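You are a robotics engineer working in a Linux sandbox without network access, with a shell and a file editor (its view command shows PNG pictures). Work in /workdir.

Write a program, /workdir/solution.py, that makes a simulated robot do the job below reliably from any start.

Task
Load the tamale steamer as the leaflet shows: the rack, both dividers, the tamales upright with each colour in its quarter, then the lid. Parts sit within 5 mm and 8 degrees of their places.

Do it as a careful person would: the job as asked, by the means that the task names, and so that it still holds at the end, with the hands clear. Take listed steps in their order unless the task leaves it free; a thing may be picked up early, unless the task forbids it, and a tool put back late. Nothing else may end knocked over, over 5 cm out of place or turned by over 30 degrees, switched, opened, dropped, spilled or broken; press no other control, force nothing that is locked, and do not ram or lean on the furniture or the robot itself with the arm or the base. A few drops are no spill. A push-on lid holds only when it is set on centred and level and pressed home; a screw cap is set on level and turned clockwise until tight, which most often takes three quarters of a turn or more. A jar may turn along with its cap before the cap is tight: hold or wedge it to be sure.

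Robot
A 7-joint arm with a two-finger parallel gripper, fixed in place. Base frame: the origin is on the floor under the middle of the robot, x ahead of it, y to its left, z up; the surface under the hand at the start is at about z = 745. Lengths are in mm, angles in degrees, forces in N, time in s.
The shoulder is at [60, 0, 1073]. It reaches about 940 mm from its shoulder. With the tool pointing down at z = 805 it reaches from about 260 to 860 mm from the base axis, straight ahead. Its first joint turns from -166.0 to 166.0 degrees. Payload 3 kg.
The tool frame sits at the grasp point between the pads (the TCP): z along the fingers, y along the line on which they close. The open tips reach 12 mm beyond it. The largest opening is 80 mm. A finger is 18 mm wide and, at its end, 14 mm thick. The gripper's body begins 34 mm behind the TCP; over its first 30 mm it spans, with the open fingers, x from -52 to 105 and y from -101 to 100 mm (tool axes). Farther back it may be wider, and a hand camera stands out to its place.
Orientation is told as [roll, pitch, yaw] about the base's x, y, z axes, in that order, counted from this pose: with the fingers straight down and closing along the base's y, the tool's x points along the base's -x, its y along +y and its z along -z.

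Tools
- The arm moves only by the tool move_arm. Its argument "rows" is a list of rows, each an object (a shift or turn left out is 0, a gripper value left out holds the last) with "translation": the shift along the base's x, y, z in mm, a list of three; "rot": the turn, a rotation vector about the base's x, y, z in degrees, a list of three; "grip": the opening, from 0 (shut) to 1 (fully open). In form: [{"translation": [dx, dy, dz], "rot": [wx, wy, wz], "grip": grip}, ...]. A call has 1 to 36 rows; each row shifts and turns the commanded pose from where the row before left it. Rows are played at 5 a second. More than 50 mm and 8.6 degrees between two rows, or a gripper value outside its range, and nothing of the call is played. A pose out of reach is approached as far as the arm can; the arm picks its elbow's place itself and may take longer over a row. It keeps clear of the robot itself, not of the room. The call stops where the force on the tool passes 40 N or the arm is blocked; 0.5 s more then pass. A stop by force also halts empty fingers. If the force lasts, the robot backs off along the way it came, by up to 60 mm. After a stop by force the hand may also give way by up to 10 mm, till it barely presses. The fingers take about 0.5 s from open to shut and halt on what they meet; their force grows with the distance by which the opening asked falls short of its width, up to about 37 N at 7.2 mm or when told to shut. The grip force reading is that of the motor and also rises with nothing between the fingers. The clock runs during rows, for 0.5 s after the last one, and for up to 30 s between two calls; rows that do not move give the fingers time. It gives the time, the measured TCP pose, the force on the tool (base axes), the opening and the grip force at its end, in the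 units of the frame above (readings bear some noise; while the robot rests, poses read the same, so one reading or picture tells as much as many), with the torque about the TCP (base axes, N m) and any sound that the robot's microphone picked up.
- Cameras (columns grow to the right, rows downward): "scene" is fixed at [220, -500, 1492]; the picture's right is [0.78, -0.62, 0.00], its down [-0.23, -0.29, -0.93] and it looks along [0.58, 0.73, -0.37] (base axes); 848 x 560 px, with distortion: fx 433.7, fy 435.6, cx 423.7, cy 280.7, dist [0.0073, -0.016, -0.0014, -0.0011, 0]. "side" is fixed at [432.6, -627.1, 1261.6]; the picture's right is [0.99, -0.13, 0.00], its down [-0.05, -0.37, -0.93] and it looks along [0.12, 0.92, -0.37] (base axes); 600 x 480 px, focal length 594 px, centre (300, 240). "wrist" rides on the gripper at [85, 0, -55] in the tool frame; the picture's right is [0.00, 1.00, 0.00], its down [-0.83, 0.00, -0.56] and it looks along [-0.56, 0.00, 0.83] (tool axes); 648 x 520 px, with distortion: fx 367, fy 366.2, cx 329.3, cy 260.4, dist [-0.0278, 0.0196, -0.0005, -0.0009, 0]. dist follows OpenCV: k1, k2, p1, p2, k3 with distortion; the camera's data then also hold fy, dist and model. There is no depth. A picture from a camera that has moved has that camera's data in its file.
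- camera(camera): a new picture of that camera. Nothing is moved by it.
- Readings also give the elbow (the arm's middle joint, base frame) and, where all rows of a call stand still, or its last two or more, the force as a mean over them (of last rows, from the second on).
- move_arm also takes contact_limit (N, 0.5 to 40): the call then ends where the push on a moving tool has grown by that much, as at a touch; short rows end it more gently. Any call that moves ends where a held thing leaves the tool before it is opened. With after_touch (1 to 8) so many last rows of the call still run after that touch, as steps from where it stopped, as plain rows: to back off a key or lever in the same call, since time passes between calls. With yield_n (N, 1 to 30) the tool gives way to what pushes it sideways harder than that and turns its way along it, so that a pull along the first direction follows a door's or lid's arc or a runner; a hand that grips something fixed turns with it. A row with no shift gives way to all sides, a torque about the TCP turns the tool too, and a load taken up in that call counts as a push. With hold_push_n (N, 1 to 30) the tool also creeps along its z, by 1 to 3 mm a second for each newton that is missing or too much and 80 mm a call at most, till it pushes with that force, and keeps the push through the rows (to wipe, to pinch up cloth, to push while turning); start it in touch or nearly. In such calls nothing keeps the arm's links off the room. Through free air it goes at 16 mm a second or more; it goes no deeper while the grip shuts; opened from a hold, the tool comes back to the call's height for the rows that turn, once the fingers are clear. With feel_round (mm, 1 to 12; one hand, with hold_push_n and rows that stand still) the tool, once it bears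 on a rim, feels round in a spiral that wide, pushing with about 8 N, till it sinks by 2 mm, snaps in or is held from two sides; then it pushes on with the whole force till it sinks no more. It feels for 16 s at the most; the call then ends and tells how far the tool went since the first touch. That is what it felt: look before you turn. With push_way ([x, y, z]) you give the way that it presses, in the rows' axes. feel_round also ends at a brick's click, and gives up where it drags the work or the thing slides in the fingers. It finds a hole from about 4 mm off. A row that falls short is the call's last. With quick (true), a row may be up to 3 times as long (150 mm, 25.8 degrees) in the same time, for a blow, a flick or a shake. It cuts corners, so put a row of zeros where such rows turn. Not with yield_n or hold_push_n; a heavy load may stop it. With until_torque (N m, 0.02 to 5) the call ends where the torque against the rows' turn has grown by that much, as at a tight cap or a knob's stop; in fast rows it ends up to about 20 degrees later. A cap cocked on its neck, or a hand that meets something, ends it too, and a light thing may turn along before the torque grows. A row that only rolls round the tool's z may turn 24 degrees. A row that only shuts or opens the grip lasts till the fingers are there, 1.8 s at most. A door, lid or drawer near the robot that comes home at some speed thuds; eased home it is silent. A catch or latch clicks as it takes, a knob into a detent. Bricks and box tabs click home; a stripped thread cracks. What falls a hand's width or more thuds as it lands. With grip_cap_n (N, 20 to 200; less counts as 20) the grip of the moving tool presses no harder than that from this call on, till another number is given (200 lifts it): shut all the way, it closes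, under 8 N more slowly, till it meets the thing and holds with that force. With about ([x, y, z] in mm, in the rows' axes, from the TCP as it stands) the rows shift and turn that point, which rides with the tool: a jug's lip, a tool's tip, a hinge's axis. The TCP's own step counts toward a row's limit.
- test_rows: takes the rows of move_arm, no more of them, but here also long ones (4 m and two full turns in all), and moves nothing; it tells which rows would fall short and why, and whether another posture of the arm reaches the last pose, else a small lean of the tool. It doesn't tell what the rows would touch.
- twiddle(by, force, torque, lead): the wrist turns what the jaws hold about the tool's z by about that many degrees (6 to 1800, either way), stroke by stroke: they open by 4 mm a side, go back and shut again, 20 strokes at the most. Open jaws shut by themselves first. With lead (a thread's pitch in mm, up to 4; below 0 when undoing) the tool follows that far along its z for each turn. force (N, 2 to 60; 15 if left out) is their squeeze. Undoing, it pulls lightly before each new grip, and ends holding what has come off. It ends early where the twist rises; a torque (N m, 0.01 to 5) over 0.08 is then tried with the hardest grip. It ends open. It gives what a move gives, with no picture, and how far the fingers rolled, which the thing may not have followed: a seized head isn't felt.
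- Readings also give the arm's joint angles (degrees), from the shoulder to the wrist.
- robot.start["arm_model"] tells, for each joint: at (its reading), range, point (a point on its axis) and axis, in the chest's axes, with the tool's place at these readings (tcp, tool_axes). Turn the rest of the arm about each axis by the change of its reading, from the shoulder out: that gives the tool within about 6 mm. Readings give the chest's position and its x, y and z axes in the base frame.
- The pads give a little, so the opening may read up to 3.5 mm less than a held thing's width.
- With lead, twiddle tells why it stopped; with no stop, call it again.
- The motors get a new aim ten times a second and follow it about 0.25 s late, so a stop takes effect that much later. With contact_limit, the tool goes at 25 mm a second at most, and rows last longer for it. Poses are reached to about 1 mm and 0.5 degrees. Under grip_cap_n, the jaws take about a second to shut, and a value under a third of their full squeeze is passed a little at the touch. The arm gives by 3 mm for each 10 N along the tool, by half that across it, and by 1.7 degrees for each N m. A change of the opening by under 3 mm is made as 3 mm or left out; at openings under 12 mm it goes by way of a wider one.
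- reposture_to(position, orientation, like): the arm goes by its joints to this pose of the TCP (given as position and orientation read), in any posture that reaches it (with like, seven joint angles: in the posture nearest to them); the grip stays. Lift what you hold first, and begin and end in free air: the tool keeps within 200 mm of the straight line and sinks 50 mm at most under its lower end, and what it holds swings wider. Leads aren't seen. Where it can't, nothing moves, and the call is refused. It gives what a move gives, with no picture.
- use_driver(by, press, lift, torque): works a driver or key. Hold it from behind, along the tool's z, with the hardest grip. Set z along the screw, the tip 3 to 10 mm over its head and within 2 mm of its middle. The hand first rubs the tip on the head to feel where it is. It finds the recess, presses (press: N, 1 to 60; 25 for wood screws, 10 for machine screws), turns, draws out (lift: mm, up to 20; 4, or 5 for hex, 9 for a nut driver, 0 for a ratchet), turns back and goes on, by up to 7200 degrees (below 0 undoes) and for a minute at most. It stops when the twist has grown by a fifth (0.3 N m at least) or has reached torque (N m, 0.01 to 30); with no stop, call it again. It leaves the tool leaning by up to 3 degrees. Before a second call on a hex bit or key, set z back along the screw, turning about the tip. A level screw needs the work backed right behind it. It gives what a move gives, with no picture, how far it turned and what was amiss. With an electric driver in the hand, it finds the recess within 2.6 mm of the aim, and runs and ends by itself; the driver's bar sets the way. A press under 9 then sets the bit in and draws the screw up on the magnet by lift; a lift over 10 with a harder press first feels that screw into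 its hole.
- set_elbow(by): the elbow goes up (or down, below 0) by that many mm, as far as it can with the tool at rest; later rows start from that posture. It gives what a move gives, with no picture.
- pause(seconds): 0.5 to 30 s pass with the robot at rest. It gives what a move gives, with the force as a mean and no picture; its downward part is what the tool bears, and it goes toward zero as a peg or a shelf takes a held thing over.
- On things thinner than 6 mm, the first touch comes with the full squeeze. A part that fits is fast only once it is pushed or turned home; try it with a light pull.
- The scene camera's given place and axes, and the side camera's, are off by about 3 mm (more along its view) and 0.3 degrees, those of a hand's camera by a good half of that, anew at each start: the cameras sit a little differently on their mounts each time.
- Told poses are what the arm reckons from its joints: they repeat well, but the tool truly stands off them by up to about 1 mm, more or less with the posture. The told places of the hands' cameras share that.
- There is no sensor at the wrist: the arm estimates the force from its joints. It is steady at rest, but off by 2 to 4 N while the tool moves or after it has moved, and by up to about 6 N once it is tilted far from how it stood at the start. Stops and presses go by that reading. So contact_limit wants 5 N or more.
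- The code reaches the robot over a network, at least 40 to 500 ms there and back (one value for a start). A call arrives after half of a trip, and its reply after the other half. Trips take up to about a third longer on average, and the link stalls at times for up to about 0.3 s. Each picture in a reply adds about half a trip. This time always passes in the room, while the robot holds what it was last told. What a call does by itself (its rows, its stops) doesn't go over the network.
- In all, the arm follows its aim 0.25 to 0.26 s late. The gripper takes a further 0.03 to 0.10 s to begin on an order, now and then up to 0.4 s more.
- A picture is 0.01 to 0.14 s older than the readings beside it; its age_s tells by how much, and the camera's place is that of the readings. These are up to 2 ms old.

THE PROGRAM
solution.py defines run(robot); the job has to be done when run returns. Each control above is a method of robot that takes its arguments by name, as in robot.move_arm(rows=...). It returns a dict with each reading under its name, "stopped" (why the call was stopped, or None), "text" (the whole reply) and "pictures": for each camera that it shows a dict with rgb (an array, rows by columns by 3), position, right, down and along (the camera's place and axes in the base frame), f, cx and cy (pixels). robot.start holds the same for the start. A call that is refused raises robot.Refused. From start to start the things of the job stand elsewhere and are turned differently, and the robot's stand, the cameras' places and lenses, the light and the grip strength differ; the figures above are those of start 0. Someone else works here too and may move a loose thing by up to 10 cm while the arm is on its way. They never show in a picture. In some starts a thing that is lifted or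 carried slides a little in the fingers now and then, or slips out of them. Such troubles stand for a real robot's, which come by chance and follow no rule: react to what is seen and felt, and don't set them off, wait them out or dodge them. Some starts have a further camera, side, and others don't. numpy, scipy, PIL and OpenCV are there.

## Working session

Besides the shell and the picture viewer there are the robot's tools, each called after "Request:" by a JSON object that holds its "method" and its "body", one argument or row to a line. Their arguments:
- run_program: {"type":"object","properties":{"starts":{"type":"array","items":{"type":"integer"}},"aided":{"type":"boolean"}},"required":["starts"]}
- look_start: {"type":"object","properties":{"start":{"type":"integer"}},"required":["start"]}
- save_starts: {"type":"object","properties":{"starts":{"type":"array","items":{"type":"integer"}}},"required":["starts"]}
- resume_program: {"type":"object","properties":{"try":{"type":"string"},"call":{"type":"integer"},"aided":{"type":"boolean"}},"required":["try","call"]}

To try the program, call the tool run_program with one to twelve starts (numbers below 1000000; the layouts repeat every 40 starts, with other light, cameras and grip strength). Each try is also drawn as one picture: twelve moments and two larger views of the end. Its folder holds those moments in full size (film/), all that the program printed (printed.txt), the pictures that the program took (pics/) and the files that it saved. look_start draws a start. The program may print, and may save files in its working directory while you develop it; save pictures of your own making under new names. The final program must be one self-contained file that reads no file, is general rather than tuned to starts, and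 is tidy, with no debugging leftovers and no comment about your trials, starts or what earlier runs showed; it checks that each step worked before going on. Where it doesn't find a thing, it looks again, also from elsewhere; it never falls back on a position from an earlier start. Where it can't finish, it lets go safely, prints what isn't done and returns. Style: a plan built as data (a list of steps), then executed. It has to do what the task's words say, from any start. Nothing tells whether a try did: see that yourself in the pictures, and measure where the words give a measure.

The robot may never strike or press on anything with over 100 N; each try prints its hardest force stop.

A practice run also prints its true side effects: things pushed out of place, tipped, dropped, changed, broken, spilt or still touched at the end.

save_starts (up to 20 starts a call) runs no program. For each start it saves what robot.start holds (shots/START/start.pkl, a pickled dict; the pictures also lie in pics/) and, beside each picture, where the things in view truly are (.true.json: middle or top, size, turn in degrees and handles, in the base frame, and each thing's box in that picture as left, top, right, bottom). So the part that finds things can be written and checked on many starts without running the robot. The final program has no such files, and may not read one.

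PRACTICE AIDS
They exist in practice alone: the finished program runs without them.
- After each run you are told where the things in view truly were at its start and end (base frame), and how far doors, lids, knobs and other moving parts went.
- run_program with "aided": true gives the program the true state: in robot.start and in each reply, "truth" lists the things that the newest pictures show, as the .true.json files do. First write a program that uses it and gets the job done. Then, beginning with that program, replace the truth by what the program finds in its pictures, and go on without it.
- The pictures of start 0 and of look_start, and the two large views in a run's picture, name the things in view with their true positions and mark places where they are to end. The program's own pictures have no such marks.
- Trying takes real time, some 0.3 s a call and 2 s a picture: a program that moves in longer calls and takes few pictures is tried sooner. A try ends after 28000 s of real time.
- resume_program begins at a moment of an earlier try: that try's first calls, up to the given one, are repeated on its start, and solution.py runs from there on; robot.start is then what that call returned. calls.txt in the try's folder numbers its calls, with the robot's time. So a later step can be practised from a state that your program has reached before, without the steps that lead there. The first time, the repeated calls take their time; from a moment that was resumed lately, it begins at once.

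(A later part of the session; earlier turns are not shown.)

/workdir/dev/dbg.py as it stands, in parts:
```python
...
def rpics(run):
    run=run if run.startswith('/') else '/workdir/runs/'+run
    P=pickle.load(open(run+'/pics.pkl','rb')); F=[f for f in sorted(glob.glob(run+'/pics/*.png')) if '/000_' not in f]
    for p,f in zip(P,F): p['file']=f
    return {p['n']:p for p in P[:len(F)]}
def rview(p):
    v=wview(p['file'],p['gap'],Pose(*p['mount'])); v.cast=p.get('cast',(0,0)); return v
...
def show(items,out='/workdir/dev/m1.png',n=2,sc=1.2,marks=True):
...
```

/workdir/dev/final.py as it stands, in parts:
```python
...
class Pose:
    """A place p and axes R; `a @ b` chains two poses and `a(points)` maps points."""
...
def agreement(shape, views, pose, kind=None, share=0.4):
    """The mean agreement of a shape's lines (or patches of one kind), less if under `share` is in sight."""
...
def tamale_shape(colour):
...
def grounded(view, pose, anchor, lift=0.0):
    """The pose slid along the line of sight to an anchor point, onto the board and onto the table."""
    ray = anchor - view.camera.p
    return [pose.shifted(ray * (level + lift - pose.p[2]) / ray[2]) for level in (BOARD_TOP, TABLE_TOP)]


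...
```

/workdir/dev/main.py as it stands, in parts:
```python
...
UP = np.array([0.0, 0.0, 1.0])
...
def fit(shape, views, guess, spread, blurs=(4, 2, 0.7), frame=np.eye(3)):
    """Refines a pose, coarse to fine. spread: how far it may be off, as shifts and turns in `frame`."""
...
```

```bash
cd /workdir; sed -n 300,600p dev/src/60_job.py; cat dev/wrapper.py dev/build.py dev/ed.py
```

```text
            raise Setback(f"the fingers missed the {part.name}")
        arm.held, arm.held_gap, arm.in_hand = part, arm.gap, grip.tool.inverse
        part.loaded = False
        arm.move(arm.pose.shifted(30 * outward), 8)
        return grip.use

    def check_hold(self, view):
        """Measures how the held part sits in the fingers."""
        arm = self.arm
        pose = arm.held.refit_held(view, arm.pose @ arm.in_hand, arm.pose)
        LOG.part("held", arm.held, view, pose, arm)  #DEV
        if not pose:
            raise Setback(f"the {arm.held.name} is not seen in the fingers")
        arm.in_hand = arm.pose.inverse @ pose

    def let_go(self, pose):
        """Leaves the held part at a pose and lifts the hand off it."""
        arm, part = self.arm, self.arm.held
        part.pose, part.loaded, arm.held = pose, self.in_pot(pose), None
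        arm.grip(max(part.opening, arm.gap + 4))
        arm.move(self.links.pulled_in(arm.pose.shifted(45 * UP)), 8)

    def put_back(self):
        """Returns the held part to where it was taken from."""
        arm, pose = self.arm, self.arm.held.pose
        self.travel(self.links.pulled_in((pose @ arm.in_hand.inverse).shifted(45 * UP)))
        arm.creep((pose @ arm.in_hand.inverse).shifted(-4 * UP))
        self.let_go(pose)

    def free_spots(self):
        """Places on the board with the most room round them."""
        spots = self.board(lattice(range(-375, 376, 25), range(-100, 101, 25), [0]))
        room = np.min([solid.distance(spots + 15 * UP) for solid in self.standing_solids()], axis=0)
        cost = -np.minimum(room, 110) + 0.15 * abs(apart(spots, self.links.shoulder) - 570) + 0.03 * apart(spots, self.arm.pose.p)
        chosen = []
        for index in np.argsort(cost):
            if room[index] > 35 and len(chosen) < 8 and all(apart(spots[index], other) > 60 for other in chosen):
                chosen.append(spots[index])
        return chosen

    def set_aside(self, tamale, use):
        """Stands the held tamale on a free spot, or lays it there so that it can be stood up next."""
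        arm, solids, options = self.arm, self.obstacles(), []
        now = arm.pose @ arm.in_hand
        for (rank, spot), yaw in itertools.product(enumerate(self.free_spots()), range(0, 360, 20)):
            if use == "lay":
                pose, cost = lying(spot + TAMALE_RADIUS * UP, yaw), rank / 2
                cost += min(self.effort(pose @ g.tool) + self.crowding(pose @ g.tool, tamale.opening, solids)
                            for g in next(tamale.grips(pose)))
                pose.R = about_z(yaw - heading(now.axis)) @ swing(now.axis, unit(now.axis * (1, 1, 0))) @ now.R
            else:
                pose, cost = Pose(spot, about_z(yaw)), rank / 2
            tool = pose @ arm.in_hand.inverse
            cost += self.effort(tool)
            if np.isfinite(cost):
                cost += self.crowding(tool.shifted(4 * UP), tamale.opening, solids, arm.load)
            options.append((cost, tool, pose))
        option = self.best(options)
        if not option:
            raise Setback("there is no free spot to set the tamale on")
        _, tool, pose = option
        self.travel(tool.shifted(60 * UP))
        self.check_hold(arm.view())
        tool = pose @ arm.in_hand.inverse
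        arm.move(tool.shifted(20 * UP), 10)
        arm.lower(tool, beyond=8, slack=8)
        self.let_go(Pose(pose.p, swing(UP, pose.axis)))

    def fetch(self, part):
        """Gets a part into the hand in a grip that can load it."""
        for _ in range(4):
            use = "load" if self.arm.held is part else self.take(part)
            if use == "load":
                return
            self.set_aside(part, use)
        raise Setback(f"the {part.name} could not be taken upright")

    # ------------------------------------------------------------ loading

    def choose_turn(self, seat, turns):
        """The held part's seat, given the one of these turns that suits the arm best."""
        solids, options = self.pot_obstacles(), []
        for turned in (seat @ Pose(R=about_z(angle)) for angle in turns):
            tool = self.pot @ turned @ self.arm.in_hand.inverse
            cost = self.effort(tool)
            if np.isfinite(cost):
                cost += self.crowding(tool, self.arm.held.opening, solids, least=-3)
            options.append((cost, tool, turned))
        option = self.best(options)
        if not option:
            raise Setback(f"the {self.arm.held.name} cannot be brought to its place")
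        return option[2]

    def hover_over(self, seat):
        """Carries the held part to just above the rim, checks it and the pot, and returns the picture."""
        arm = self.arm
        tool = self.pot @ seat @ arm.in_hand.inverse
        self.travel(tool.shifted((self.pot.p[2] + POT_HEIGHT + HEADROOM - tool(arm.load)[:, 2].min()) * UP))
        view = arm.view()
        self.check_hold(view)
        self.track_pot(arm.view(hide_load=True) if arm.held is self.rack else view)
        arm.held.insertions += 1
        return view

    def line_up(self, tool):
        """Moves level to straight above a tool pose."""
        self.arm.move(Pose(np.r_[tool.p[:2], self.arm.pose.p[2]], tool.R), 10)

    def insert_rack(self, rack):
        """The hand is wider than the pot, so it lets the rack down as far as it can without touching the rim."""
        seat = self.choose_turn(rack.seat.shifted(24 * UP), range(0, 360, 90))
        self.hover_over(seat)
        tool = self.pot @ seat @ self.arm.in_hand.inverse
        tool.p[2] += self.pot.p[2] + POT_HEIGHT + 2.5 - tool(PALM)[:, 2].min()
        self.line_up(tool)
        self.arm.lower(tool, slack=4)
        self.let_go(self.pot @ Pose(rack.seat.p, seat.R))

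    def insert_divider(self, divider):
        """Enters the slot where the rack stands, then centres and turns the rack while going down."""
        arm, seat = self.arm, self.choose_turn(divider.seat, (0, 180))
        self.rack.pose = self.rack.refit(self.hover_over(seat), self.rack.pose) or self.rack.pose
        ideal = self.pot @ seat
        askew = wrap(self.rack.pose.yaw - ideal.yaw, 90)
        slot = Pose(np.r_[self.rack.pose.p[:2], ideal.p[2]], about_z(askew - np.clip(askew, -1.5, 1.5)) @ ideal.R)
        centred = ideal @ Pose((ideal.inverse(slot.p)[0], 0, 0))
        feel = Pose((4 * (divider.insertions // 2) * (-1) ** divider.insertions, 0, 0))
        self.line_up(slot @ feel @ arm.in_hand.inverse)
        arm.lower((slot @ feel @ arm.in_hand.inverse).shifted(30 * UP))
        arm.lower(centred @ feel @ arm.in_hand.inverse, beyond=7, slack=18)
        self.let_go(centred)

    def tamale_seat(self, tamale, spins):
        """The turn and the slight lean that give the fingers most room, and the tool's pose for it.

        The finger tips stay above the dividers, so the tamale slides down the last few mm."""
        arm, solids, options = self.arm, self.pot_obstacles(), []
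        leans = [np.zeros(3)] + [size * direction(way) for size in (1.3, 2.6) for way in range(0, 360, 45)]
        walls = [solid for divider in self.dividers.values() for solid in divider.solids()]
        fingers = finger_skin(tamale.tight_opening)
        for spin, lean in itertools.product(spins, leans):
            seat = Pose(tamale.seat.p, turn(lean) @ about_z(spin))
            tool = self.pot @ seat @ arm.in_hand.inverse
            tool.p[2] += max(-2, self.pot.p[2] + DECK + DIVIDER_HEIGHT + 1.7 - tool(fingers)[:, 2].min())
            hand, load = tool(fingers), tool(arm.load)
            room = min([s.distance(hand).min() for s in solids] + [s.distance(load).min() + 1 for s in solids + walls])
            options.append((3 * (0.6 * np.linalg.norm(lean) - min(room, 4.0)), tool, seat, room))
        options.sort(key=lambda option: option[0])
        option = self.best([(cost + self.effort(tool), tool, seat, room) for cost, tool, seat, room in options[:300]])
        if not option:
            raise Setback("the tamale cannot be brought to its place")
        LOG.say("seat", option[2].yaw, option[2].tilt, "room", option[3], "twist", self.links.twist(option[1]))  #DEV
        return option[2], option[1]

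    def insert_tamale(self, tamale):
        seat, _ = self.tamale_seat(tamale, range(0, 360, 6))
        self.hover_over(seat)
        seat, tool = self.tamale_seat(tamale, seat.yaw + np.arange(-9, 10, 3))
        self.line_up(tool)
        self.arm.lower(tool, slack=9)
        self.let_go(self.pot @ tamale.seat)

    def insert_lid(self, lid):
        seat = self.choose_turn(lid.seat, range(0, 360, 30))
        self.hover_over(seat)
        tool = self.pot @ seat @ self.arm.in_hand.inverse
        self.line_up(tool)
        self.arm.lower(tool, beyond=7, slack=12)
        self.let_go(self.pot @ seat)

    def load(self, part, insert):
        """Brings a part to its seat unless it is there already, and checks that it sits."""
        if part.loaded and self.inspect(part):
            return
        if part.insertions or part in (self.rack, self.lid):
            self.measure_pot()
        self.fetch(part)
        insert(part)
        if not self.inspect(part):
            raise Setback(f"the {part.name} does not sit in its place")

    def load_rack(self):
        self.load(self.rack, self.insert_rack)

    def load_divider(self, which, yaw):
        self.dividers[which].seat = Pose(DECK * UP, about_z(yaw))
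        self.load(self.dividers[which], self.insert_divider)

    def load_tamale(self, colour, place):
        kind = [tamale for tamale in self.tamales if tamale.colour == colour]
        chosen = [tamale for tamale in kind if tamale.seat and apart(tamale.seat.p, (*place, 0)) < 1]
        tamale = min(chosen or [tamale for tamale in kind if not tamale.seat],
                     key=lambda t: t.pose.tilt + apart(t.pose.p, self.links.shoulder) / 100 if t.pose else np.inf)
        tamale.seat = Pose((*place, DECK))
        self.load(tamale, self.insert_tamale)

    def check_tamales(self):
        for tamale in self.tamales:
            self.load(tamale, self.insert_tamale)

    def load_lid(self):
        self.load(self.lid, self.insert_lid)

    # ------------------------------------------------------------ setbacks

    def note_fall(self, part, pose):
        """Expects a part that has left the fingers straight under where it was."""
        part.loaded = self.in_pot(pose) and bool(part.seat)
        height = self.pot.p[2] + part.seat.p[2] if part.loaded else ground(self.board, pose.p)
        part.pose = Pose(np.r_[pose.p[:2], height], about_z(pose.yaw) if pose.tilt < 45 else pose.R)
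        if pose.tilt >= 45:
            part.pose = lying(np.r_[middle_of(pose)[:2], height + TAMALE_RADIUS], heading(pose.axis))

    def regain(self, trouble, for_good):
        """Lifts the hand clear and empties it. A divider is kept, as its holder is hard to enter."""
        for _ in range(3):
            if isinstance(trouble, Lost):
                self.note_fall(trouble.part, trouble.pose)
            try:
                self.arm.move(self.links.pulled_in(self.arm.pose.shifted(40 * UP)), 10)
                if self.arm.held and (for_good or not isinstance(self.arm.held, Divider)):
                    self.put_back()
                return
            except Setback as further:
                LOG.say("FURTHER", further)  #DEV
                trouble = further

    def attempt(self, title, action, *arguments):
        """Does a step of the plan, trying again after setbacks; tells whether it got done."""
        LOG.say("==", title)  #DEV
        for left in reversed(range(TRIES)):
            try:
                action(self, *arguments)
                return True
            except Setback as trouble:
                print(f"{title}: {trouble}")
                LOG.say("SETBACK", trouble)  #DEV
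                self.regain(trouble, for_good=not left)
        return False


# ---------------------------------------------------------------- the plan
# The leaflet's steps. Places and turns are in the pot's frame: y runs to the far handle, x to the right.

PLAN = [
    ("find the board", Job.locate_board),
    ("find the parts", Job.survey),
    ("measure the hand camera", Job.calibrate),
    ("put the rack in", Job.load_rack),
    ("put the lower divider in", Job.load_divider, "lower", 0),
    ("put the upper divider in", Job.load_divider, "upper", 90),
    ("stand the first green tamale in", Job.load_tamale, "green", (55, 24)),
    ("stand the second green tamale in", Job.load_tamale, "green", (24, 55)),
    ("stand the first red tamale in", Job.load_tamale, "red", (-24, 55)),
    ("stand the second red tamale in", Job.load_tamale, "red", (-55, 24)),
    ("stand the first pink tamale in", Job.load_tamale, "pink", (-55, -24)),
    ("stand the second pink tamale in", Job.load_tamale, "pink", (-24, -55)),
    ("stand the first yellow tamale in", Job.load_tamale, "yellow", (24, -55)),
    ("stand the second yellow tamale in", Job.load_tamale, "yellow", (55, -24)),
    ("check all the tamales", Job.check_tamales),
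    ("put the lid on", Job.load_lid),
]


def run(robot):
    job = Job(robot)
    LOG.job = job  #DEV
    for index, step in enumerate(PLAN):
        if not job.attempt(*step):
            print("Not done: " + "; ".join(title for title, *_ in PLAN[index:]))
            return
    print("The steamer is loaded.")
import sys; sys.path.insert(0,'/workdir/dev')
import main, devlog, time
def run(robot):
    t=time.time(); c=time.process_time()
    try: main.run(devlog.Rec(robot))
    finally: devlog.LOG.say('end real',time.time()-t,'cpu',time.process_time()-c)
import glob,sys
_src=''.join(open(f).read() for f in sorted(glob.glob('/workdir/dev/src/*.py')))
_dev=_src+'\nfrom devlog import LOG\n'
import os
if not os.path.exists('/workdir/dev/main.py') or open('/workdir/dev/main.py').read()!=_dev: open('/workdir/dev/main.py','w').write(_dev)
open('/workdir/dev/final.py','w').write(''.join(l for l in _src.splitlines(True) if not l.rstrip().endswith('#DEV')))
def sub(f,a,b):
    import glob
    f=glob.glob('/workdir/dev/src/'+f+'*')[0]
    s=open(f).read(); assert s.count(a)==1,(f,s.count(a),a); open(f,'w').write(s.replace(a,b))
```

```bash
cd /workdir; cat dev/devlog.py dev/dbg.py dev/score.py; ls runs | tail -30; grep -v '^ *[0-9.]* *mv\|  mv\|world' runs/016_start12/log.txt | grep -n -A14 -B3 'pink tamale in' | cut -c1-220 | head -70
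```

```text
import numpy as np, pickle, json, time
np.set_printoptions(precision=1,suppress=True,linewidth=200)
class Log:
    def __init__(s): s.f=None; s.n=0; s.truth=None; s.pics=[]; s.job=None; s.t0=time.time(); s.seen={}
    def say(s,*a):
        if s.f is None: s.f=open('log.txt','a')
        s.f.write(f'[{s.n}] '+' '.join(f'{x:.2f}' if isinstance(x,(float,np.floating)) else str(x) for x in a)+'\n'); s.f.flush()
    def move(s,arm,r,goal,opt):
        import main as M
        R=M.Rotation.from_euler('xyz',r['orientation'],degrees=True).as_matrix()@M.DOWN
        s.say('  mv',np.array(r['position']),'err',np.array(r['position'])-goal.p,float(np.linalg.norm(M.turn_of(R@goal.R.T))),'F',np.array(r['force']),'gap',r['finger_gap'],opt or '',('STOP '+r['stopped'][:110]) if r['stopped'] else '', ('SOUND '+str(r.get('sound')) if 'sound' in r else ''), *[k for k in r if k not in KNOWN])
    def true(s,name,p):
        c=[t for t in (s.truth or []) if all(w in t['name'] for w in name.split())]
        return min(c,key=lambda t:np.linalg.norm(np.array(t['centre'])-p)) if c else None
    def cmp(s,name,pose):
        if pose is None: return 'NONE'
        h={'rack':36,'divider':45,'tamale':50,'lid':23.5,'pot':67.5}[name.split()[-1]]; c=pose((0,0,h)); t=s.true(name,c)
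        out=f'{c} yaw {pose.yaw:.1f} tilt {pose.tilt:.1f}'
        if t: out+=f" | true {c-t['centre']} dyaw {(pose.yaw-t['yaw']+45)%90-45:.1f} tilt {t['tilt']}"
        return out
    def keep(s,**k):
        if s.pics: s.pics[-1].setdefault('fits',[]).append(k); pickle.dump(s.pics,open('pics.pkl','wb'))
    def part(s,tag,part,view,pose,arm=None):
        import main as M
        x=''
        if pose is not None:
            if arm is not None:
                a=arm.pose.inverse@pose; x=f'slid {a((0,0,50))-arm.in_hand((0,0,50))} {M.turn_of(a.R@arm.in_hand.R.T)}'
            elif tag in('check','slot'): r=s.job.pot.inverse@pose; x=f'inpot {r.p} {M.wrap(r.yaw,90):.1f}'
            elif part.pose: x=f'moved {pose.p-part.pose.p}'
        s.say(tag,part.name,s.cmp(part.name,pose),x)
        g=(arm.pose@arm.in_hand) if arm else part.pose
        s.keep(tag=tag,name=part.name,pose=None if pose is None else (pose.p,pose.R),guess=None if g is None else (g.p,g.R))
    def pot(s,job,view,pose):
        import main as M
        s.say('pot',s.cmp('pot',pose),'' if pose is None else f'moved {pose.p-job.pot.p} q {M.agreement(M.pot_shape,[view],pose):.2f}')
        s.keep(tag='pot',name='pot',pose=None if pose is None else (pose.p,pose.R),guess=(job.pot.p,job.pot.R))
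    def world(s,job):
        s.truth=[t for L in s.seen.values() for t in L]
        s.say('world pot',s.cmp('pot',job.pot),'leaflet',job.leaflet and job.board.inverse(job.leaflet.p))
        for p in job.parts:
            if not p.loaded: s.say('world',p.name,s.cmp(p.name,p.pose))
KNOWN={"joints allow a turn about the tool's z of",'mean force','stopped','text','time_s','position','orientation','force','torque','finger_gap','gripper_force','joint angles','elbow','chest position','chest axes','pictures','truth'}
LOG=Log()
class Rec:
    def __init__(s,robot): s.r=robot; s.start=robot.start; s.Refused=robot.Refused
    def __getattr__(s,k):
        f=getattr(s.r,k)
        def g(**kw):
            r=f(**kw); LOG.n+=1
            if k=='camera':
                LOG.truth=r.get('truth'); LOG.seen[LOG.n]=LOG.truth or []; a=LOG.job.arm
                LOG.pics.append(dict(n=LOG.n,cam=kw['camera'],truth=LOG.truth,gap=a.gap,tool=(a.pose.p,a.pose.R),mount=(a.mount.p,a.mount.R),cast=a.cast,held=a.held and a.held.name,in_hand=a.held and (a.in_hand.p,a.in_hand.R)))
            if k=='test_rows' and 'fall short' in r['text']: LOG.say('  test',r['text'][:200])
            return r
        return g
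import sys,json,glob,pickle,numpy as np,cv2
sys.path.insert(0,'/workdir/dev')
exec(open('/workdir/dev/build.py').read())
from main import *
from cam import stack,grid
def pic(f):
    f=f.replace('.png','').replace('.json','')
    d=json.load(open(f+'.json')); d['rgb']=cv2.imread(f+'.png')[:,:,::-1].copy(); return d
def save(f,rgb): cv2.imwrite(f,np.ascontiguousarray(np.clip(rgb,0,255).astype(np.uint8)[:,:,::-1]))
def warp(v,o,ex,ey,xr,yr,res):
    X,Y=np.meshgrid(np.arange(*xr,res),np.arange(*yr,res))
    uv=v.project(np.array(o)+X[...,None]*np.array(ex)+Y[...,None]*np.array(ey)).astype(np.float32)
    return cv2.remap(v.rgb,uv[...,0],uv[...,1],cv2.INTER_CUBIC)
def draw(v,items,sc=2,crop=False,gain=1.0):
    im=cv2.resize(np.clip(v.rgb*gain,0,255).astype(np.uint8),None,fx=sc,fy=sc,interpolation=cv2.INTER_CUBIC); U=[]
    for shape,pose in items:
        for f in shape(pose.inverse(v.camera.p)):
            uv=(v.project(pose(f.points))+.5)*sc-.5; U.append(uv)
            c=(0,255,0) if isinstance(f,Lines) else (255,0,255) if f.weight>0 else (0,255,255)
            for u in uv: cv2.circle(im,(int(round(u[0]*8)),int(round(u[1]*8))),8,c,-1,cv2.LINE_AA,3)
    if crop and U:
        U=np.concatenate(U); a=np.maximum(U.min(0)-25,0).astype(int); b=(U.max(0)+25).astype(int); im=im[a[1]:b[1],a[0]:b[0]]
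    return im
def mosaic(ims,n): return stack([stack(ims[i:i+n]) for i in range(0,len(ims),n)],0)
def dataset(run):
    L=json.load(open(run+'/log.json')); F=[f for f in sorted(glob.glob(run+'/pics/*.png')) if '/000_' not in f]
    assert len(L)==len(F),(len(L),len(F))
    for l,f in zip(L,F): l['file']=f
    return L
_cz=np.array([-0.563,0,0.8264]); CAMT=Pose([85,0,-55],np.c_[[0,1,0],np.cross(_cz,[0,1,0]),_cz])
def wview(f,gap=80,mount=Pose()):
    p=pic(f)
    if 'wrist' not in f: return View(p)
    v=View(p); tool=v.told@CAMT.inverse
    v=View(p,[tool(b) for b in finger_outlines(gap)],mount); v.tool=tool; return v
def tpose(t):
    return Pose(np.array(t['centre'])-UP*t['size'][2]/2,about_z(t['yaw']))
def tget(L,n):
    return [t for t in L if n in t['name']]
np.set_printoptions(precision=2,suppress=True,linewidth=200)
def mount(s):
    M=pickle.load(open('/workdir/dev/mounts.pkl','rb')); return Pose(*M[s])
def rpics(run):
    run=run if run.startswith('/') else '/workdir/runs/'+run
    P=pickle.load(open(run+'/pics.pkl','rb')); F=[f for f in sorted(glob.glob(run+'/pics/*.png')) if '/000_' not in f]
    for p,f in zip(P,F): p['file']=f
    return {p['n']:p for p in P[:len(F)]}
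def rview(p):
    v=wview(p['file'],p['gap'],Pose(*p['mount'])); v.cast=p.get('cast',(0,0)); return v
def shape_of(name):
    w=name.split()
    return {'rack':rack_shape,'pot':pot_shape,'lid':lid_shape,'divider':divider_shape}.get(w[-1]) or tamale_shape(w[0])
def show(items,out='/workdir/dev/m1.png',n=2,sc=1.2,marks=True):
    ims=[]
    for run,k in items:
        p=rpics(run)[k]; v=rview(p)
        it=[(shape_of(f['name']),Pose(*(f['pose'] or f['guess']))) for f in p.get('fits',[]) if (f['pose'] or f['guess'])] if marks else []
        im=draw(v,it,sc); cv2.putText(im,f'{run} {k}',(5,18),0,0.55,(255,255,0),2); ims.append(im)
    while len(ims)%n: ims.append(ims[0]*0)
    save(out,mosaic(ims,n))
from dbg import *
np.set_printoptions(precision=1)
def score(T):
    pot=[t for t in T if 'pot' in t['name']][0]; h=heading(pot['centre'])-90
    P=Pose(pot['centre'],about_z(wrap(pot['yaw']-h,180)+h)); out=[]; w=0
    Q={'green':(1,1),'red':(-1,1),'pink':(-1,-1),'yellow':(1,-1)}
    for t in T:
        l=P.inverse(t['centre']); n=t['name'].split()
        if 'tamale' in n and 'pot' not in n: e=min(np.linalg.norm(l-(*np.multiply(Q[n[1]],s),11)) for s in ((55,24),(24,55))); k=n[1][0]
        elif 'rack' in n: e=np.linalg.norm(l-(0,0,-27)); k='Rk'
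        elif 'divider' in n: e=np.linalg.norm(l-(0,0,6)); k=n[0][0].upper()+'d'
        elif 'lid' in n: e=np.linalg.norm(l-(0,0,84)); k='Lid'
        else: continue
        out.append(f"{k} {e:.1f}"+(f"/t{t['tilt']}" if t.get('tilt') else '')); w=max(w,e)
    return f'worst {w:.1f} n={len(out)} | '+' '.join(out)
if __name__=='__main__':
  for run in sorted(glob.glob('/workdir/runs/'+sys.argv[1]+'*')):
    P=rpics(run); T=[p['truth'] for p in P.values() if p['truth'] and any('pot' in t['name'] for t in p['truth'])][-1]
    print(run[14:],score(T))
010_start20
010_start22
010_start3
011_start23
012_start21
013_start21
013_start5
013_start7
014_start0
014_start1
014_start21
014_start3
014_start4
014_start6
015_start0
015_start12
015_start13
015_start14
015_start21
015_start3
015_start4
015_start9
016_start0
016_start10
016_start12
016_start13
016_start22
016_start3
016_start4
016_start6
64-[176] seat 135.00 0.00 room 3.10 twist 96.11
65-[184] pot [516.8 290.9 821.5] yaw -45.6 tilt 0.0 | true [0.8 0.9 0.5] dyaw 0.4 tilt 0 moved [-0.6  0.4  0. ] q 0.60
66-[184] check red tamale [496.3 347.3 832.5] yaw 0.0 tilt 0.0 | true [0.3 2.3 0.5] dyaw -8.0 tilt 0 inpot [-54.7  24.9  28.5] -44.4
67:[184] == stand the first pink tamale in
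68-[185] grip pink tamale load 2.55 [ 0.  0. 99.] 450.37 73.05
69-[187] hover pink tamale NONE 
70-[190] relocated pink tamale [428.3 393.2 804. ] yaw 0.0 tilt 0.0 | true [1.3 1.2 0. ] dyaw -45.0 tilt 0
71-[191] grip pink tamale load 2.55 [ 0.  0. 99.] 451.04 73.14
72-[193] hover pink tamale NONE 
73-[196] relocated pink tamale [428.2 393.4 804. ] yaw 0.0 tilt 0.0 | true [1.2 1.4 0. ] dyaw -45.0 tilt 0
74-[197] grip pink tamale load 2.55 [ 0.  0. 99.] 451.09 73.11
75-[199] hover pink tamale NONE 
76-[202] relocated pink tamale [428.1 393.3 804. ] yaw 0.0 tilt 0.0 | true [1.1 1.3 0. ] dyaw -45.0 tilt 0
77-[203] grip pink tamale load 2.55 [ 0.  0. 99.] 450.89 73.11
78-[205] hover pink tamale NONE 
79-[208] relocated pink tamale [427.8 393.1 804. ] yaw 0.0 tilt 0.0 | true [0.8 1.1 0. ] dyaw -45.0 tilt 0
80-[209] grip pink tamale load 2.55 [ 0.  0. 99.] 450.58 73.11
81-[211] hover pink tamale NONE 
--
117-[291] seat 66.00 0.00 room 6.80 twist 132.32
118-[299] pot [516.7 291.2 821.5] yaw -45.6 tilt 0.0 | true [0.7 1.2 0.5] dyaw 0.4 tilt 0 moved [-1.3 -0.1  0. ] q 0.58
119-[299] check pink tamale [462.5 313.9 832.5] yaw 0.0 tilt 0.0 | true [0.5 2.9 0.5] dyaw 25.0 tilt 0 inpot [-54.2 -22.8  28.5] -44.4
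120:[299] == stand the second pink tamale in
121-[300] grip pink tamale stand 5.47 [ 0.  0. 80.] 662.35 19.13
122-[302] hover pink tamale [852.8 210.4 804. ] yaw 0.0 tilt 0.0 | true [-0.2  1.4  0. ] dyaw -24.0 tilt 0 moved [-0.7 -0.5  0. ]
123-[311] held pink tamale [266.4 535.9 862.9] yaw 59.8 tilt 0.8 | true [ 0.4  3.9 -1.1] dyaw -24.2 tilt 1 slid [-2.3 -0.1  2.7] [-0.   0.6  0. ]
124-[316] grip pink tamale load 1.15 [ 0.  0. 99.] 482.83 21.22
125-[319] hover pink tamale [267.  529.5 804. ] yaw 0.0 tilt 0.0 | true [1.  1.5 0. ] dyaw 6.0 tilt 0 moved [ 0.5 -2.4  0. ]
126-[325] seat -6.00 0.00 room 4.41 twist 4.43
127-[327] held pink tamale [459.8 271.4 959.6] yaw -51.5 tilt 0.9 | true [ 0.8  1.4 -1.4] dyaw 6.5 tilt 1 slid [-0.1  1.2  1.8] [-0.2 -0.8  0. ]
128-[327] pot [516.6 291.6 821.5] yaw -45.6 tilt 0.0 | true [0.6 1.6 0.5] dyaw 0.4 tilt 0 moved [-0.   0.5  0. ] q 0.42
129-[328] seat -6.00 0.00 room 4.05 twist 4.41
130-[336] pot [517.1 291.2 821.5] yaw -45.6 tilt 0.0 | true [1.1 1.2 0.5] dyaw 0.4 tilt 0 moved [ 0.4 -0.5  0. ] q 0.61
131-[336] check pink tamale [458.9 270.  832.5] yaw 0.0 tilt 0.0 | true [-0.1  1.   0.5] dyaw -32.0 tilt 0 inpot [-25.6 -56.3  28.5] -44.4
132-[336] == stand the first yellow tamale in
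133-[337] grip yellow tamale load 1.73 [ 0.  0. 99.] 469.27 103.92
134-[339] hover yellow tamale [595.8 153.1 804. ] yaw 0.0 tilt 0.0 | true [0.8 1.1 0. ] dyaw -14.0 tilt 0 moved [ 0.6 -1.2  0. ]
```

```bash
cd /workdir/dev; cat > t4.py <<'E'
from dbg import *
P=rpics('016_start12')
for k in (187,193):
    p=P[k]; v=rview(p); g=Pose(*p['fits'][0]['guess'])
    sh=tamale_shape('pink')
    for gg in grounded(v,Pose(g.p),g(100*UP)):
        pose=fit(sh,[v],gg,(2.5,2.5,0,0,0,0))
        print(k,pose.p,agreement(sh,[v],pose),agreement(sh,[v],pose,'pink'),agreement(sh,[v],pose,'husk'))
show([('016_start12',187),('016_start12',190)])
E
python3 t4.py; sed -n 1,400p ../runs/016_start12/log.txt | grep -v '  mv' | sed -n '/^\[2[0-9][0-9]\]/p' | tail -40 | cut -c1-200
```

```text
187 [428.18 392.58 754.  ] 0.37842798159026575 0.5454729 0.33017305
187 [423.97 397.1  745.  ] 0.31126711541051827 0.5485237 0.47885892
193 [428.3 392.7 754. ] 0.3776845168444375 0.5454591 0.3272332
193 [424.12 397.08 745.  ] 0.3090173922575266 0.54931253 0.47703472
[222] grip pink tamale load 2.55 [ 0.  0. 99.] 450.81 73.13
[224] hover pink tamale NONE 
[227] relocated pink tamale [428.1 393.4 804. ] yaw 0.0 tilt 0.0 | true [1.1 1.4 0. ] dyaw -45.0 tilt 0
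[228] grip pink tamale load 2.55 [ 0.  0. 99.] 450.97 73.10
[230] hover pink tamale NONE 
[233] relocated pink tamale [428.  393.3 804. ] yaw 0.0 tilt 0.0 | true [1.  1.3 0. ] dyaw -45.0 tilt 0
[234] grip pink tamale load 2.55 [ 0.  0. 99.] 450.91 73.11
[236] hover pink tamale NONE 
[239] relocated pink tamale [428. 393. 804.] yaw 0.0 tilt 0.0 | true [1. 1. 0.] dyaw -45.0 tilt 0
[240] grip pink tamale load 2.55 [ 0.  0. 99.] 450.65 73.13
[242] hover pink tamale NONE 
[245] relocated pink tamale [427.8 393.2 804. ] yaw 0.0 tilt 0.0 | true [0.8 1.2 0. ] dyaw -45.0 tilt 0
[246] grip pink tamale load 2.55 [ 0.  0. 99.] 450.70 73.10
[248] hover pink tamale NONE 
[251] relocated pink tamale [428.3 393.5 804. ] yaw 0.0 tilt 0.0 | true [1.3 1.5 0. ] dyaw -45.0 tilt 0
[252] grip pink tamale load 2.55 [ 0.  0. 99.] 451.25 73.12
[254] hover pink tamale NONE 
[257] relocated pink tamale [428.3 393.  804. ] yaw 0.0 tilt 0.0 | true [1.3 1.  0. ] dyaw -45.0 tilt 0
[257] SETBACK the pink tamale was not found in its place
[259] grip pink tamale load 2.55 [ 0.  0. 99.] 450.92 73.15
[261] hover pink tamale NONE 
[264] relocated pink tamale [428.1 393.1 804. ] yaw 0.0 tilt 0.0 | true [1.1 1.1 0. ] dyaw -45.0 tilt 0
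[265] grip pink tamale load 2.55 [ 0.  0. 99.] 450.82 73.13
[267] hover pink tamale NONE 
[279] world pot [516.8 290.9 821.5] yaw -45.6 tilt 0.0 | true [0.8 0.9 0.5] dyaw 0.4 tilt 0 leaflet [121.9 236.3  -9. ]
[279] world pink tamale [427.8 393.3 804. ] yaw 0.0 tilt 0.0 | true [0.8 1.3 0. ] dyaw -45.0 tilt 0
[279] world pink tamale [853.6 210.9 804. ] yaw 0.0 tilt 0.0 | true [0.6 1.9 0. ] dyaw -24.0 tilt 0
[279] world yellow tamale [595.2 154.3 804. ] yaw 0.0 tilt 0.0 | true [0.2 2.3 0. ] dyaw -14.0 tilt 0
[279] world yellow tamale [735.8 208.6 804. ] yaw 0.0 tilt 0.0 | true [0.8 1.6 0. ] dyaw 35.0 tilt 0
[279] world lid [800.1  69.  773.1] yaw -44.8 tilt 0.4 | true [ 1.1 -2.  -3.9] dyaw 0.2 tilt 0
[279] relocated pink tamale [427.8 393.3 804. ] yaw 0.0 tilt 0.0 | true [0.8 1.3 0. ] dyaw -45.0 tilt 0
[280] grip pink tamale load 2.19 [ 0.  0. 99.] 450.69 103.09
[282] hover pink tamale [428.5 392.9 804. ] yaw 0.0 tilt 0.0 | true [1.5 0.9 0. ] dyaw -45.0 tilt 0 moved [ 0.8 -0.4  0. ]
[288] seat 66.00 0.00 room 5.82 twist 132.39
[290] held pink tamale [461.8 314.2 959.7] yaw 20.3 tilt 1.5 | true [ 0.8  2.2 -1.3] dyaw -44.7 tilt 2 slid [ 0.2 -1.1  1. ] [-0.6 -1.  -0. ]
[290] pot [517.9 291.3 821.5] yaw -45.6 tilt 0.0 | true [1.9 1.3 0.5] dyaw 0.4 tilt 0 moved [1.1 0.4 0. ] q 0.46
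[291] seat 66.00 0.00 room 6.80 twist 132.32
[299] pot [516.7 291.2 821.5] yaw -45.6 tilt 0.0 | true [0.7 1.2 0.5] dyaw 0.4 tilt 0 moved [-1.3 -0.1  0. ] q 0.58
[299] check pink tamale [462.5 313.9 832.5] yaw 0.0 tilt 0.0 | true [0.5 2.9 0.5] dyaw 25.0 tilt 0 inpot [-54.2 -22.8  28.5] -44.4
[299] == stand the second pink tamale in
```

View /workdir/dev/m1.png

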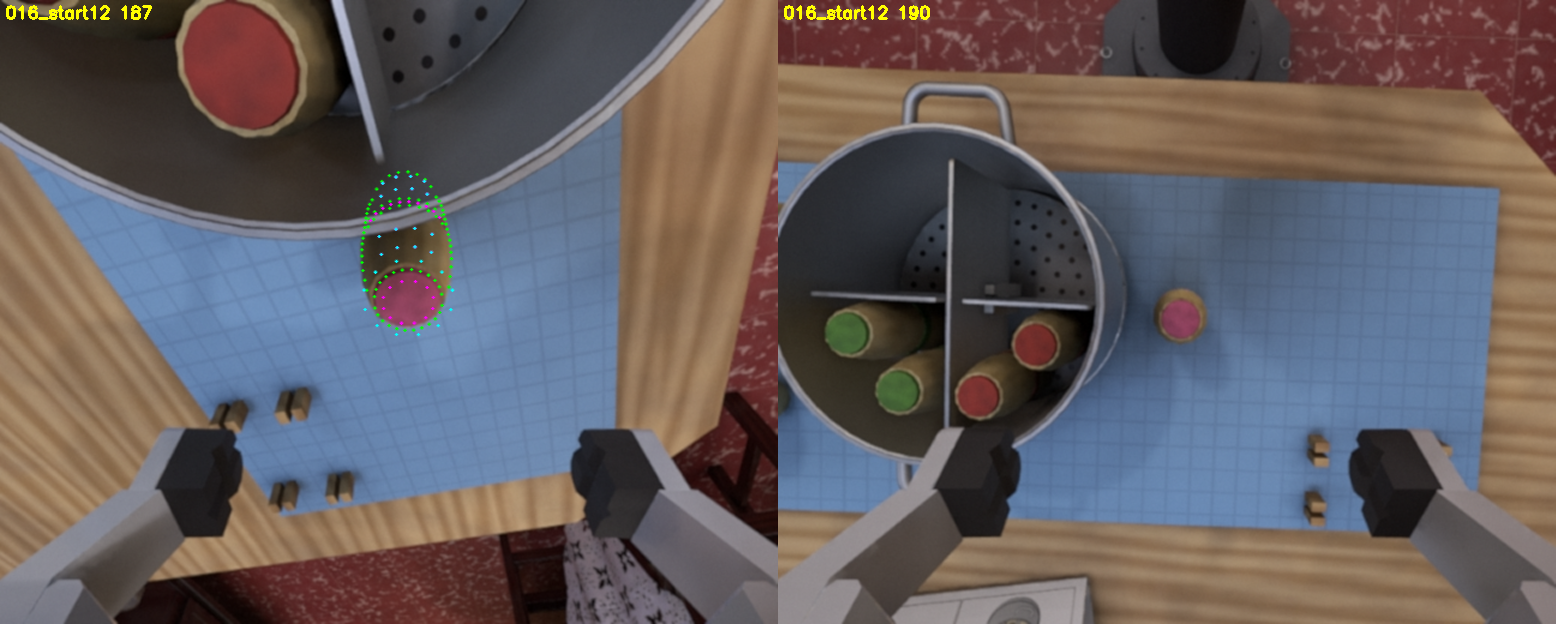

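```bash
cd /workdir; grep -v world runs/016_start10/log.txt | sed -n '/lower divider in/,$p' | head -75 | cut -c1-200; echo; grep -v world runs/016_start3/log.txt | grep -B22 -A16 -m1 'SETBACK' | cut -c1-220
```

```text
[58] == put the lower divider in
[59] grip lower divider load 5.99 [ 0.  0. 81.] 697.55 72.24
[60]   mv [405.1 648.7 918.9] err [ 0.3  0.1 -0.1] 0.16 F [-0.9 -0.3  0.6] gap 79.80   
[61] hover lower divider [418.5 697.8 799. ] yaw -44.8 tilt 0.0 | true [-2.5  1.8  0. ] dyaw 0.2 tilt 0 moved [-0.4 -0.3  0. ]
[62]   mv [405.2 648.7 919. ] err [0.1 0.  0.1] 0.00 F [-0.9 -0.2  0.8] gap 21.60 {'grip': 22}  
[63]   mv [418.  697.9 869.8] err [-0.5  0.1 -0.2] 0.20 F [ 0.1 -0.1  0.1] gap 21.60   
[64]   mv [418.7 697.5 834.8] err [ 0.2 -0.3 -0.2] 0.20 F [-1.  -0.5  2. ] gap 21.60 {'contact_limit': 7.0}  
[65]   mv [418.9 697.6 835.2] err [0.2 0.1 0.4] 0.36 F [-0.4  0.3  2.5] gap 1.90 {'grip': 0}  
[66]   mv [418.6 697.4 864.8] err [-0.3 -0.2 -0.4] 0.14 F [-1.8 -0.9 -0.2] gap 1.90   
[68]   mv [418.4 697.6 894.4] err [-184.6  290.6  -97.6] 0.36 F [-2.  -2.2  2.1] gap 0.00  STOP stopped in row 3: the held thing left the tool; the commanded pose is now the measured one  stopped in r
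[68] SETBACK the lower divider slipped out of the fingers
[69]   mv [418.2 697.7 934.6] err [-0.2  0.1  0.2] 0.00 F [ 0.1 -1.1  0.7] gap 0.00   
[70] grip lower divider load 5.25 [ 0.  0. 81.] 696.75 72.26
[71]   mv [403.6 648.  919.1] err [-0.2 -0.2  0.1] 0.20 F [0.4 0.1 2.2] gap 0.00   
[72]   mv [403.6 648.  919.1] err [0. 0. 0.] 0.10 F [1.2 0.  2.6] gap 80.00 {'grip': 80.0}  
[73] hover lower divider [416.4 697.1 799. ] yaw -45.1 tilt 2.6 | true [-2.6  1.1 -0. ] dyaw -0.1 tilt 3 moved [-0.1  0.8  0. ]
[74]   mv [403.6 648.  919. ] err [ 0.   0.  -0.1] 0.00 F [ 1.2 -0.3  2.5] gap 21.80 {'grip': 22}  
[75]   mv [414.2 695.  870.1] err [0.1 0.2 0.2] 0.31 F [ 0.2 -0.6 -0.4] gap 21.80   
[76]   mv [415.1 695.5 835.5] err [-0.1 -0.4  0.6] 0.31 F [-0.1 -0.6  1. ] gap 21.80 {'contact_limit': 7.0}  
[77]   mv [415.7 696.  834.1] err [ 0.6  0.5 -1.4] 0.14 F [ 0.4 -0.3  0.9] gap 1.90 {'grip': 0}  
[78]   mv [415.  695.4 864.6] err [0.3 0.3 0.5] 0.10 F [-0.9 -0.3  0.3] gap 1.90   
[80]   mv [414.4 695.2 986.2] err [-188.6  288.2   -5.8] 2.60 F [-2.1 -2.3 -1.1] gap 0.00  STOP stopped in row 8: the held thing left the tool; the commanded pose is now the measured one  stopped in r
[80] SETBACK the lower divider slipped out of the fingers
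[81]   mv [ 414.5  694.9 1026.4] err [ 0.1 -0.3  0.2] 0.10 F [-1.5 -1.6  1.3] gap 0.00   
[82] grip lower divider load 5.17 [ 0.  0. 81.] 696.42 72.10
[83]   mv [402.5 648.4 918.8] err [-0.4  0.1 -0.2] 0.17 F [0.3 0.1 0. ] gap 0.00   
[84]   mv [402.6 648.4 918.7] err [ 0.1  0.  -0.1] 0.00 F [0.4 0.1 0.2] gap 80.00 {'grip': 80.0}  
[85] hover lower divider NONE 
[87]   mv [ 404.6  675.3 1031.9] err [ 0.4  0.3 -0.2] 0.23 F [-2.   1.   0.6] gap 80.00   
[88] relocated lower divider [425.9 692.6 799. ] yaw -43.2 tilt 0.0 | true [-10.1 -27.4  -9. ] dyaw 1.8 tilt 40
[89] grip lower divider load 5.57 [ 0.  0. 81.] 695.93 74.67
[90]   mv [413.4 642.6 918.1] err [ 0.  -0.1 -0.9] 0.31 F [0.5 0.3 1.6] gap 80.00   
[91] hover lower divider NONE 
[93]   mv [ 413.8  669.7 1032.7] err [ 1.  -0.3  0.6] 0.36 F [0.7 0.5 1.8] gap 80.00   
[94] relocated lower divider [431.4 687.9 799. ] yaw -43.4 tilt 0.0 | true [ -4.6 -32.1  -9. ] dyaw 1.6 tilt 40
[95] grip lower divider load 5.19 [ 0.  0. 81.] 694.39 75.01
[96]   mv [418.7 637.9 919.3] err [ 0.  -0.2  0.3] 0.33 F [-1.1 -0.9  2.5] gap 80.00   
[97] hover lower divider NONE 
[99]   mv [ 419.   665.3 1032.6] err [ 0.9 -0.2  0.5] 0.21 F [-0.5 -2.3 -0.2] gap 80.00   
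[100] relocated lower divider [432.5 686.8 799. ] yaw -43.6 tilt 0.0 | true [ -3.5 -33.2  -9. ] dyaw 1.4 tilt 40
[101] grip lower divider load 5.07 [ 0.  0. 81.] 693.91 74.87
[102]   mv [419.4 637.  919.6] err [-0.1  0.   0.6] 0.55 F [-1.1  0.2  0. ] gap 80.00   
[103] hover lower divider NONE 
[105]   mv [ 419.5  664.3 1032.7] err [ 0.4 -0.1  0.6] 0.27 F [-0.3 -1.2  1.3] gap 80.00   
[106] relocated lower divider [432.5 687.1 799. ] yaw -43.1 tilt 0.0 | true [ -3.5 -32.9  -9. ] dyaw 1.9 tilt 40
[107] grip lower divider load 5.14 [ 0.  0. 81.] 694.21 75.32
[108]   mv [419.4 637.1 919.1] err [-0.5 -0.1  0.1] 0.32 F [ 0.5 -1.6  1.4] gap 80.00   
[109] hover lower divider NONE 
[111]   mv [ 419.   663.8 1032.7] err [-0.1 -0.9  0.6] 0.37 F [-1.4 -0.9  1.1] gap 80.00   
[112] relocated lower divider [432.8 686.2 799. ] yaw -43.1 tilt 0.0 | true [ -3.2 -33.8  -9. ] dyaw 1.9 tilt 40
[113] grip lower divider load 4.96 [ 0.  0. 81.] 693.50 75.39
[114]   mv [420.8 636.8 919.2] err [0.5 0.6 0.2] 0.13 F [-1.3 -0.7 -0.2] gap 80.00   
[115] hover lower divider [430.5 677.5 798.3] yaw -44.5 tilt 10.5 | true [ -5.5 -42.5  -9.7] dyaw 0.5 tilt 40 moved [ 3.4 -2.8  0. ]
[116]   mv [420.8 636.8 919.4] err [0.  0.  0.2] 0.10 F [-1.4 -0.8 -0.1] gap 22.50 {'grip': 22}  
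[117]   mv [421.  667.6 868.1] err [-0.5 -0.6  0. ] 0.39 F [-1.7 -2.1  1.6] gap 22.50   
[118]   mv [426.5 672.6 833.4] err [ 0.5 -0.2 -0.3] 0.09 F [-1.  -0.7  2.3] gap 22.50 {'contact_limit': 7.0}  
[119]   mv [426.3 672.7 833.5] err [-0.2  0.1  0.1] 0.00 F [-1.  -0.8  2.2] gap 0.00 {'grip': 0}  
[120]   mv [426.3 672.7 833.5] err [0. 0. 0.] 0.00 F [-1.  -1.   2.3] gap 22.10 {'grip': 22}  
[120] SETBACK the fingers missed the lower divider
[121]   mv [425.8 672.4 873.5] err [-0.5 -0.3  0. ] 0.00 F [-0.6  1.   2.2] gap 22.10   
[122] grip lower divider load 1.07 [ 0.  0. 81.] 645.00 72.87
[123]   mv [473.5 685.2 925.3] err [-0.2 -0.4 -0.3] 0.06 F [-0.4  0.7 -0.5] gap 22.10   
[124]   mv [473.5 685.3 925.4] err [0.  0.1 0.1] 0.10 F [-0.5  0.7 -0.4] gap 80.00 {'grip': 80.0}  
[125] hover lower divider NONE 
[127]   mv [ 423.3  661.3 1032.3] err [0.7 0.3 0.2] 0.10 F [-0.4 -0.8  0.7] gap 80.00   
[128] relocated lower divider [433.4 685.2 799. ] yaw -43.0 tilt 2.1 | true [ -2.6 -34.8  -9. ] dyaw 2.0 tilt 40
[129] grip lower divider load 6.86 [ 0.  0. 81.] 701.08 75.88
[130]   mv [422.9 636.5 920.1] err [ 0.5  0.2 -0.3] 0.23 F [-0.4 -0.7  0.5] gap 80.00   
[131] hover lower divider NONE 
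[133]   mv [ 419.4  661.5 1032.2] err [ 0.6 -0.2  0.1] 0.32 F [-1.4 -0.8  2.2] gap 80.00   
[134] relocated lower divider [432.7 685.4 799. ] yaw -43.0 tilt 2.1 | true [ -3.3 -34.6  -9. ] dyaw 2.0 tilt 40
[135] grip lower divider load 6.81 [ 0.  0. 81.] 700.90 75.80
[136]   mv [421.6 636.3 921.1] err [ 0.  -0.2  0.7] 0.29 F [-0.5 -0.5  1.2] gap 80.00   
[137] hover lower divider NONE 
[139]   mv [ 418.4  661.8 1032.3] err [ 0.4 -0.1  0.2] 0.46 F [ 0.2 -0.7  0.1] gap 80.00   

[95]   mv [ 554.6  280.1 1009.8] err [-0.1  0.3 -0.2] 0.31 F [ 0.  -0.5 -1.3] gap 29.80   
[96] held green tamale [554.8 282.  958.8] yaw -81.0 tilt 0.3 | true [ 0.8  1.  -1.2] dyaw 24.0 tilt 1 slid [-0.   1.6  2. ] [ 0.1  0.2 -0. ]
[96] pot [497.9 301.4 821.5] yaw -44.9 tilt 0.0 | true [-1.1  1.4  0.5] dyaw 0.1 tilt 0 moved [-0.9 -0.2  0. ] q 0.64
[97] seat -36.00 0.00 room 4.82 twist -35.32
[98]   mv [ 553.4  277.4 1010. ] err [-0.1 -0.5  0.2] 0.28 F [-0.6 -0.1 -0.9] gap 29.80   
[99]   mv [553.7 278.2 887.8] err [0.2 0.3 1.5] 0.25 F [-0.1 -1.7 -0.5] gap 29.80 {'contact_limit': 7.0}  
[100]   mv [553.6 278.2 887.6] err [-0.1  0.  -0.2] 0.00 F [-0.1 -1.8  0.4] gap 34.80 {'grip': 35.0}  
[101]   mv [553.3 278.  932.3] err [-0.3 -0.2 -0.3] 0.00 F [-0.7 -0.7 -2.1] gap 34.80   
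[103]   mv [ 524.2  318.7 1038.1] err [-0.4  0.2  0.2] 0.15 F [-0.6 -0.4 -1.6] gap 34.80   
[104]   mv [ 524.3  318.6 1037.8] err [ 0.1 -0.1 -0.3] 0.10 F [-0.6 -0.4 -1.7] gap 79.70 {'grip': 80.0}  
[105] pot [498.7 301.5 821.5] yaw -44.8 tilt 0.0 | true [-0.3  1.5  0.5] dyaw 0.2 tilt 0 moved [0.8 0.1 0. ] q 0.68
[105] check green tamale [554.3 279.6 832.5] yaw 0.0 tilt 0.0 | true [0.3 1.6 0.5] dyaw 15.0 tilt 0 inpot [54.9 23.6 28.5] 44.8
[105] == stand the second green tamale in
[106] grip green tamale lay 13.05 [ 0.  0. 22.] 680.17 28.45
[107]   mv [818.4 259.3 838.9] err [-0.2  0.  -0.1] 0.47 F [-0.5 -1.6  0.9] gap 79.70   
[108] hover green tamale [839.3 280.7 764. ] yaw -0.0 tilt 90.0 | true [0.3 1.7 0. ] dyaw -44.0 tilt 90 moved [0.3 2.2 0. ]
[109]   mv [818.2 259.5 838.7] err [-0.2  0.2 -0.2] 0.34 F [ 0.  -1.   1.9] gap 51.60 {'grip': 52}  
[110]   mv [820.6 260.3 798.7] err [ 0.9 -0.4 -0.3] 0.29 F [ 0.3 -1.2  2.1] gap 51.60   
[111]   mv [819.6 261.7 763.6] err [ 0.6  0.3 -0.4] 0.13 F [-0.5 -0.3  1.7] gap 51.60 {'contact_limit': 7.0}  
[112]   mv [819.4 261.9 763.9] err [-0.2  0.2  0.3] 0.12 F [-0.7  0.4  1. ] gap 37.00 {'grip': 0}  
[113]   mv [819.6 261.  794.1] err [-0.4 -0.3  0.2] 0.00 F [-0.5 -0.6  0.2] gap 37.00   
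[115]   mv [819.4 260.4 931.7] err [ 605.6 -248.6   98.7] 76.73 F [-0.5 -1.5  0.9] gap 0.00  STOP stopped in row 11: the held thing left the tool; the commanded pose is now the measured one  heard stopped in row 11
[115] SETBACK the green tamale slipped out of the fingers
[116]   mv [819.2 260.1 971.6] err [-0.2 -0.3 -0.1] 0.00 F [-0.8 -1.9  0.7] gap 0.00   
[117] grip green tamale lay 13.14 [ 0.  0. 22.] 681.10 27.84
[118]   mv [821.2 260.3 859.7] err [ 1.8 -0.1 20.7] 0.82 F [-7.7 -3.7 31.4] gap 0.00   
[118] SETBACK the arm did not get where it should (out of reach)
[119]   mv [819.1 260.4 878.3] err [ -2.1   0.1 -21.4] 0.76 F [-1.2  0.1  1. ] gap 0.00   
[119] FURTHER the arm did not get where it should (out of reach)
[120]   mv [819.2 260.7 918.6] err [0.1 0.3 0.3] 0.00 F [-0.1 -1.1  1.3] gap 0.00   
[121] grip green tamale lay 13.14 [ 0.  0. 22.] 681.10 27.84
[122]   mv [821.9 260.1 859.8] err [ 2.5 -0.3 20.8] 0.72 F [-7.2 -3.7 30.5] gap 0.00   
[122] SETBACK the arm did not get where it should (out of reach)
[123]   mv [819.5 260.1 879.5] err [ -2.4   0.  -20.3] 0.76 F [-0.8 -0.2  1.2] gap 0.00   
[123] FURTHER the arm did not get where it should (out of reach)
[124]   mv [819.3 260.4 919.2] err [-0.2  0.3 -0.3] 0.00 F [ 0.3 -0.4  0.5] gap 0.00   
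[125] grip green tamale lay 13.14 [ 0.  0. 22.] 681.10 27.84
[126]   mv [821.5 260.5 859.8] err [ 2.1  0.1 20.8] 0.77 F [-7.2 -4.4 31.9] gap 0.00   
[126] SETBACK the arm did not get where it should (out of reach)
```

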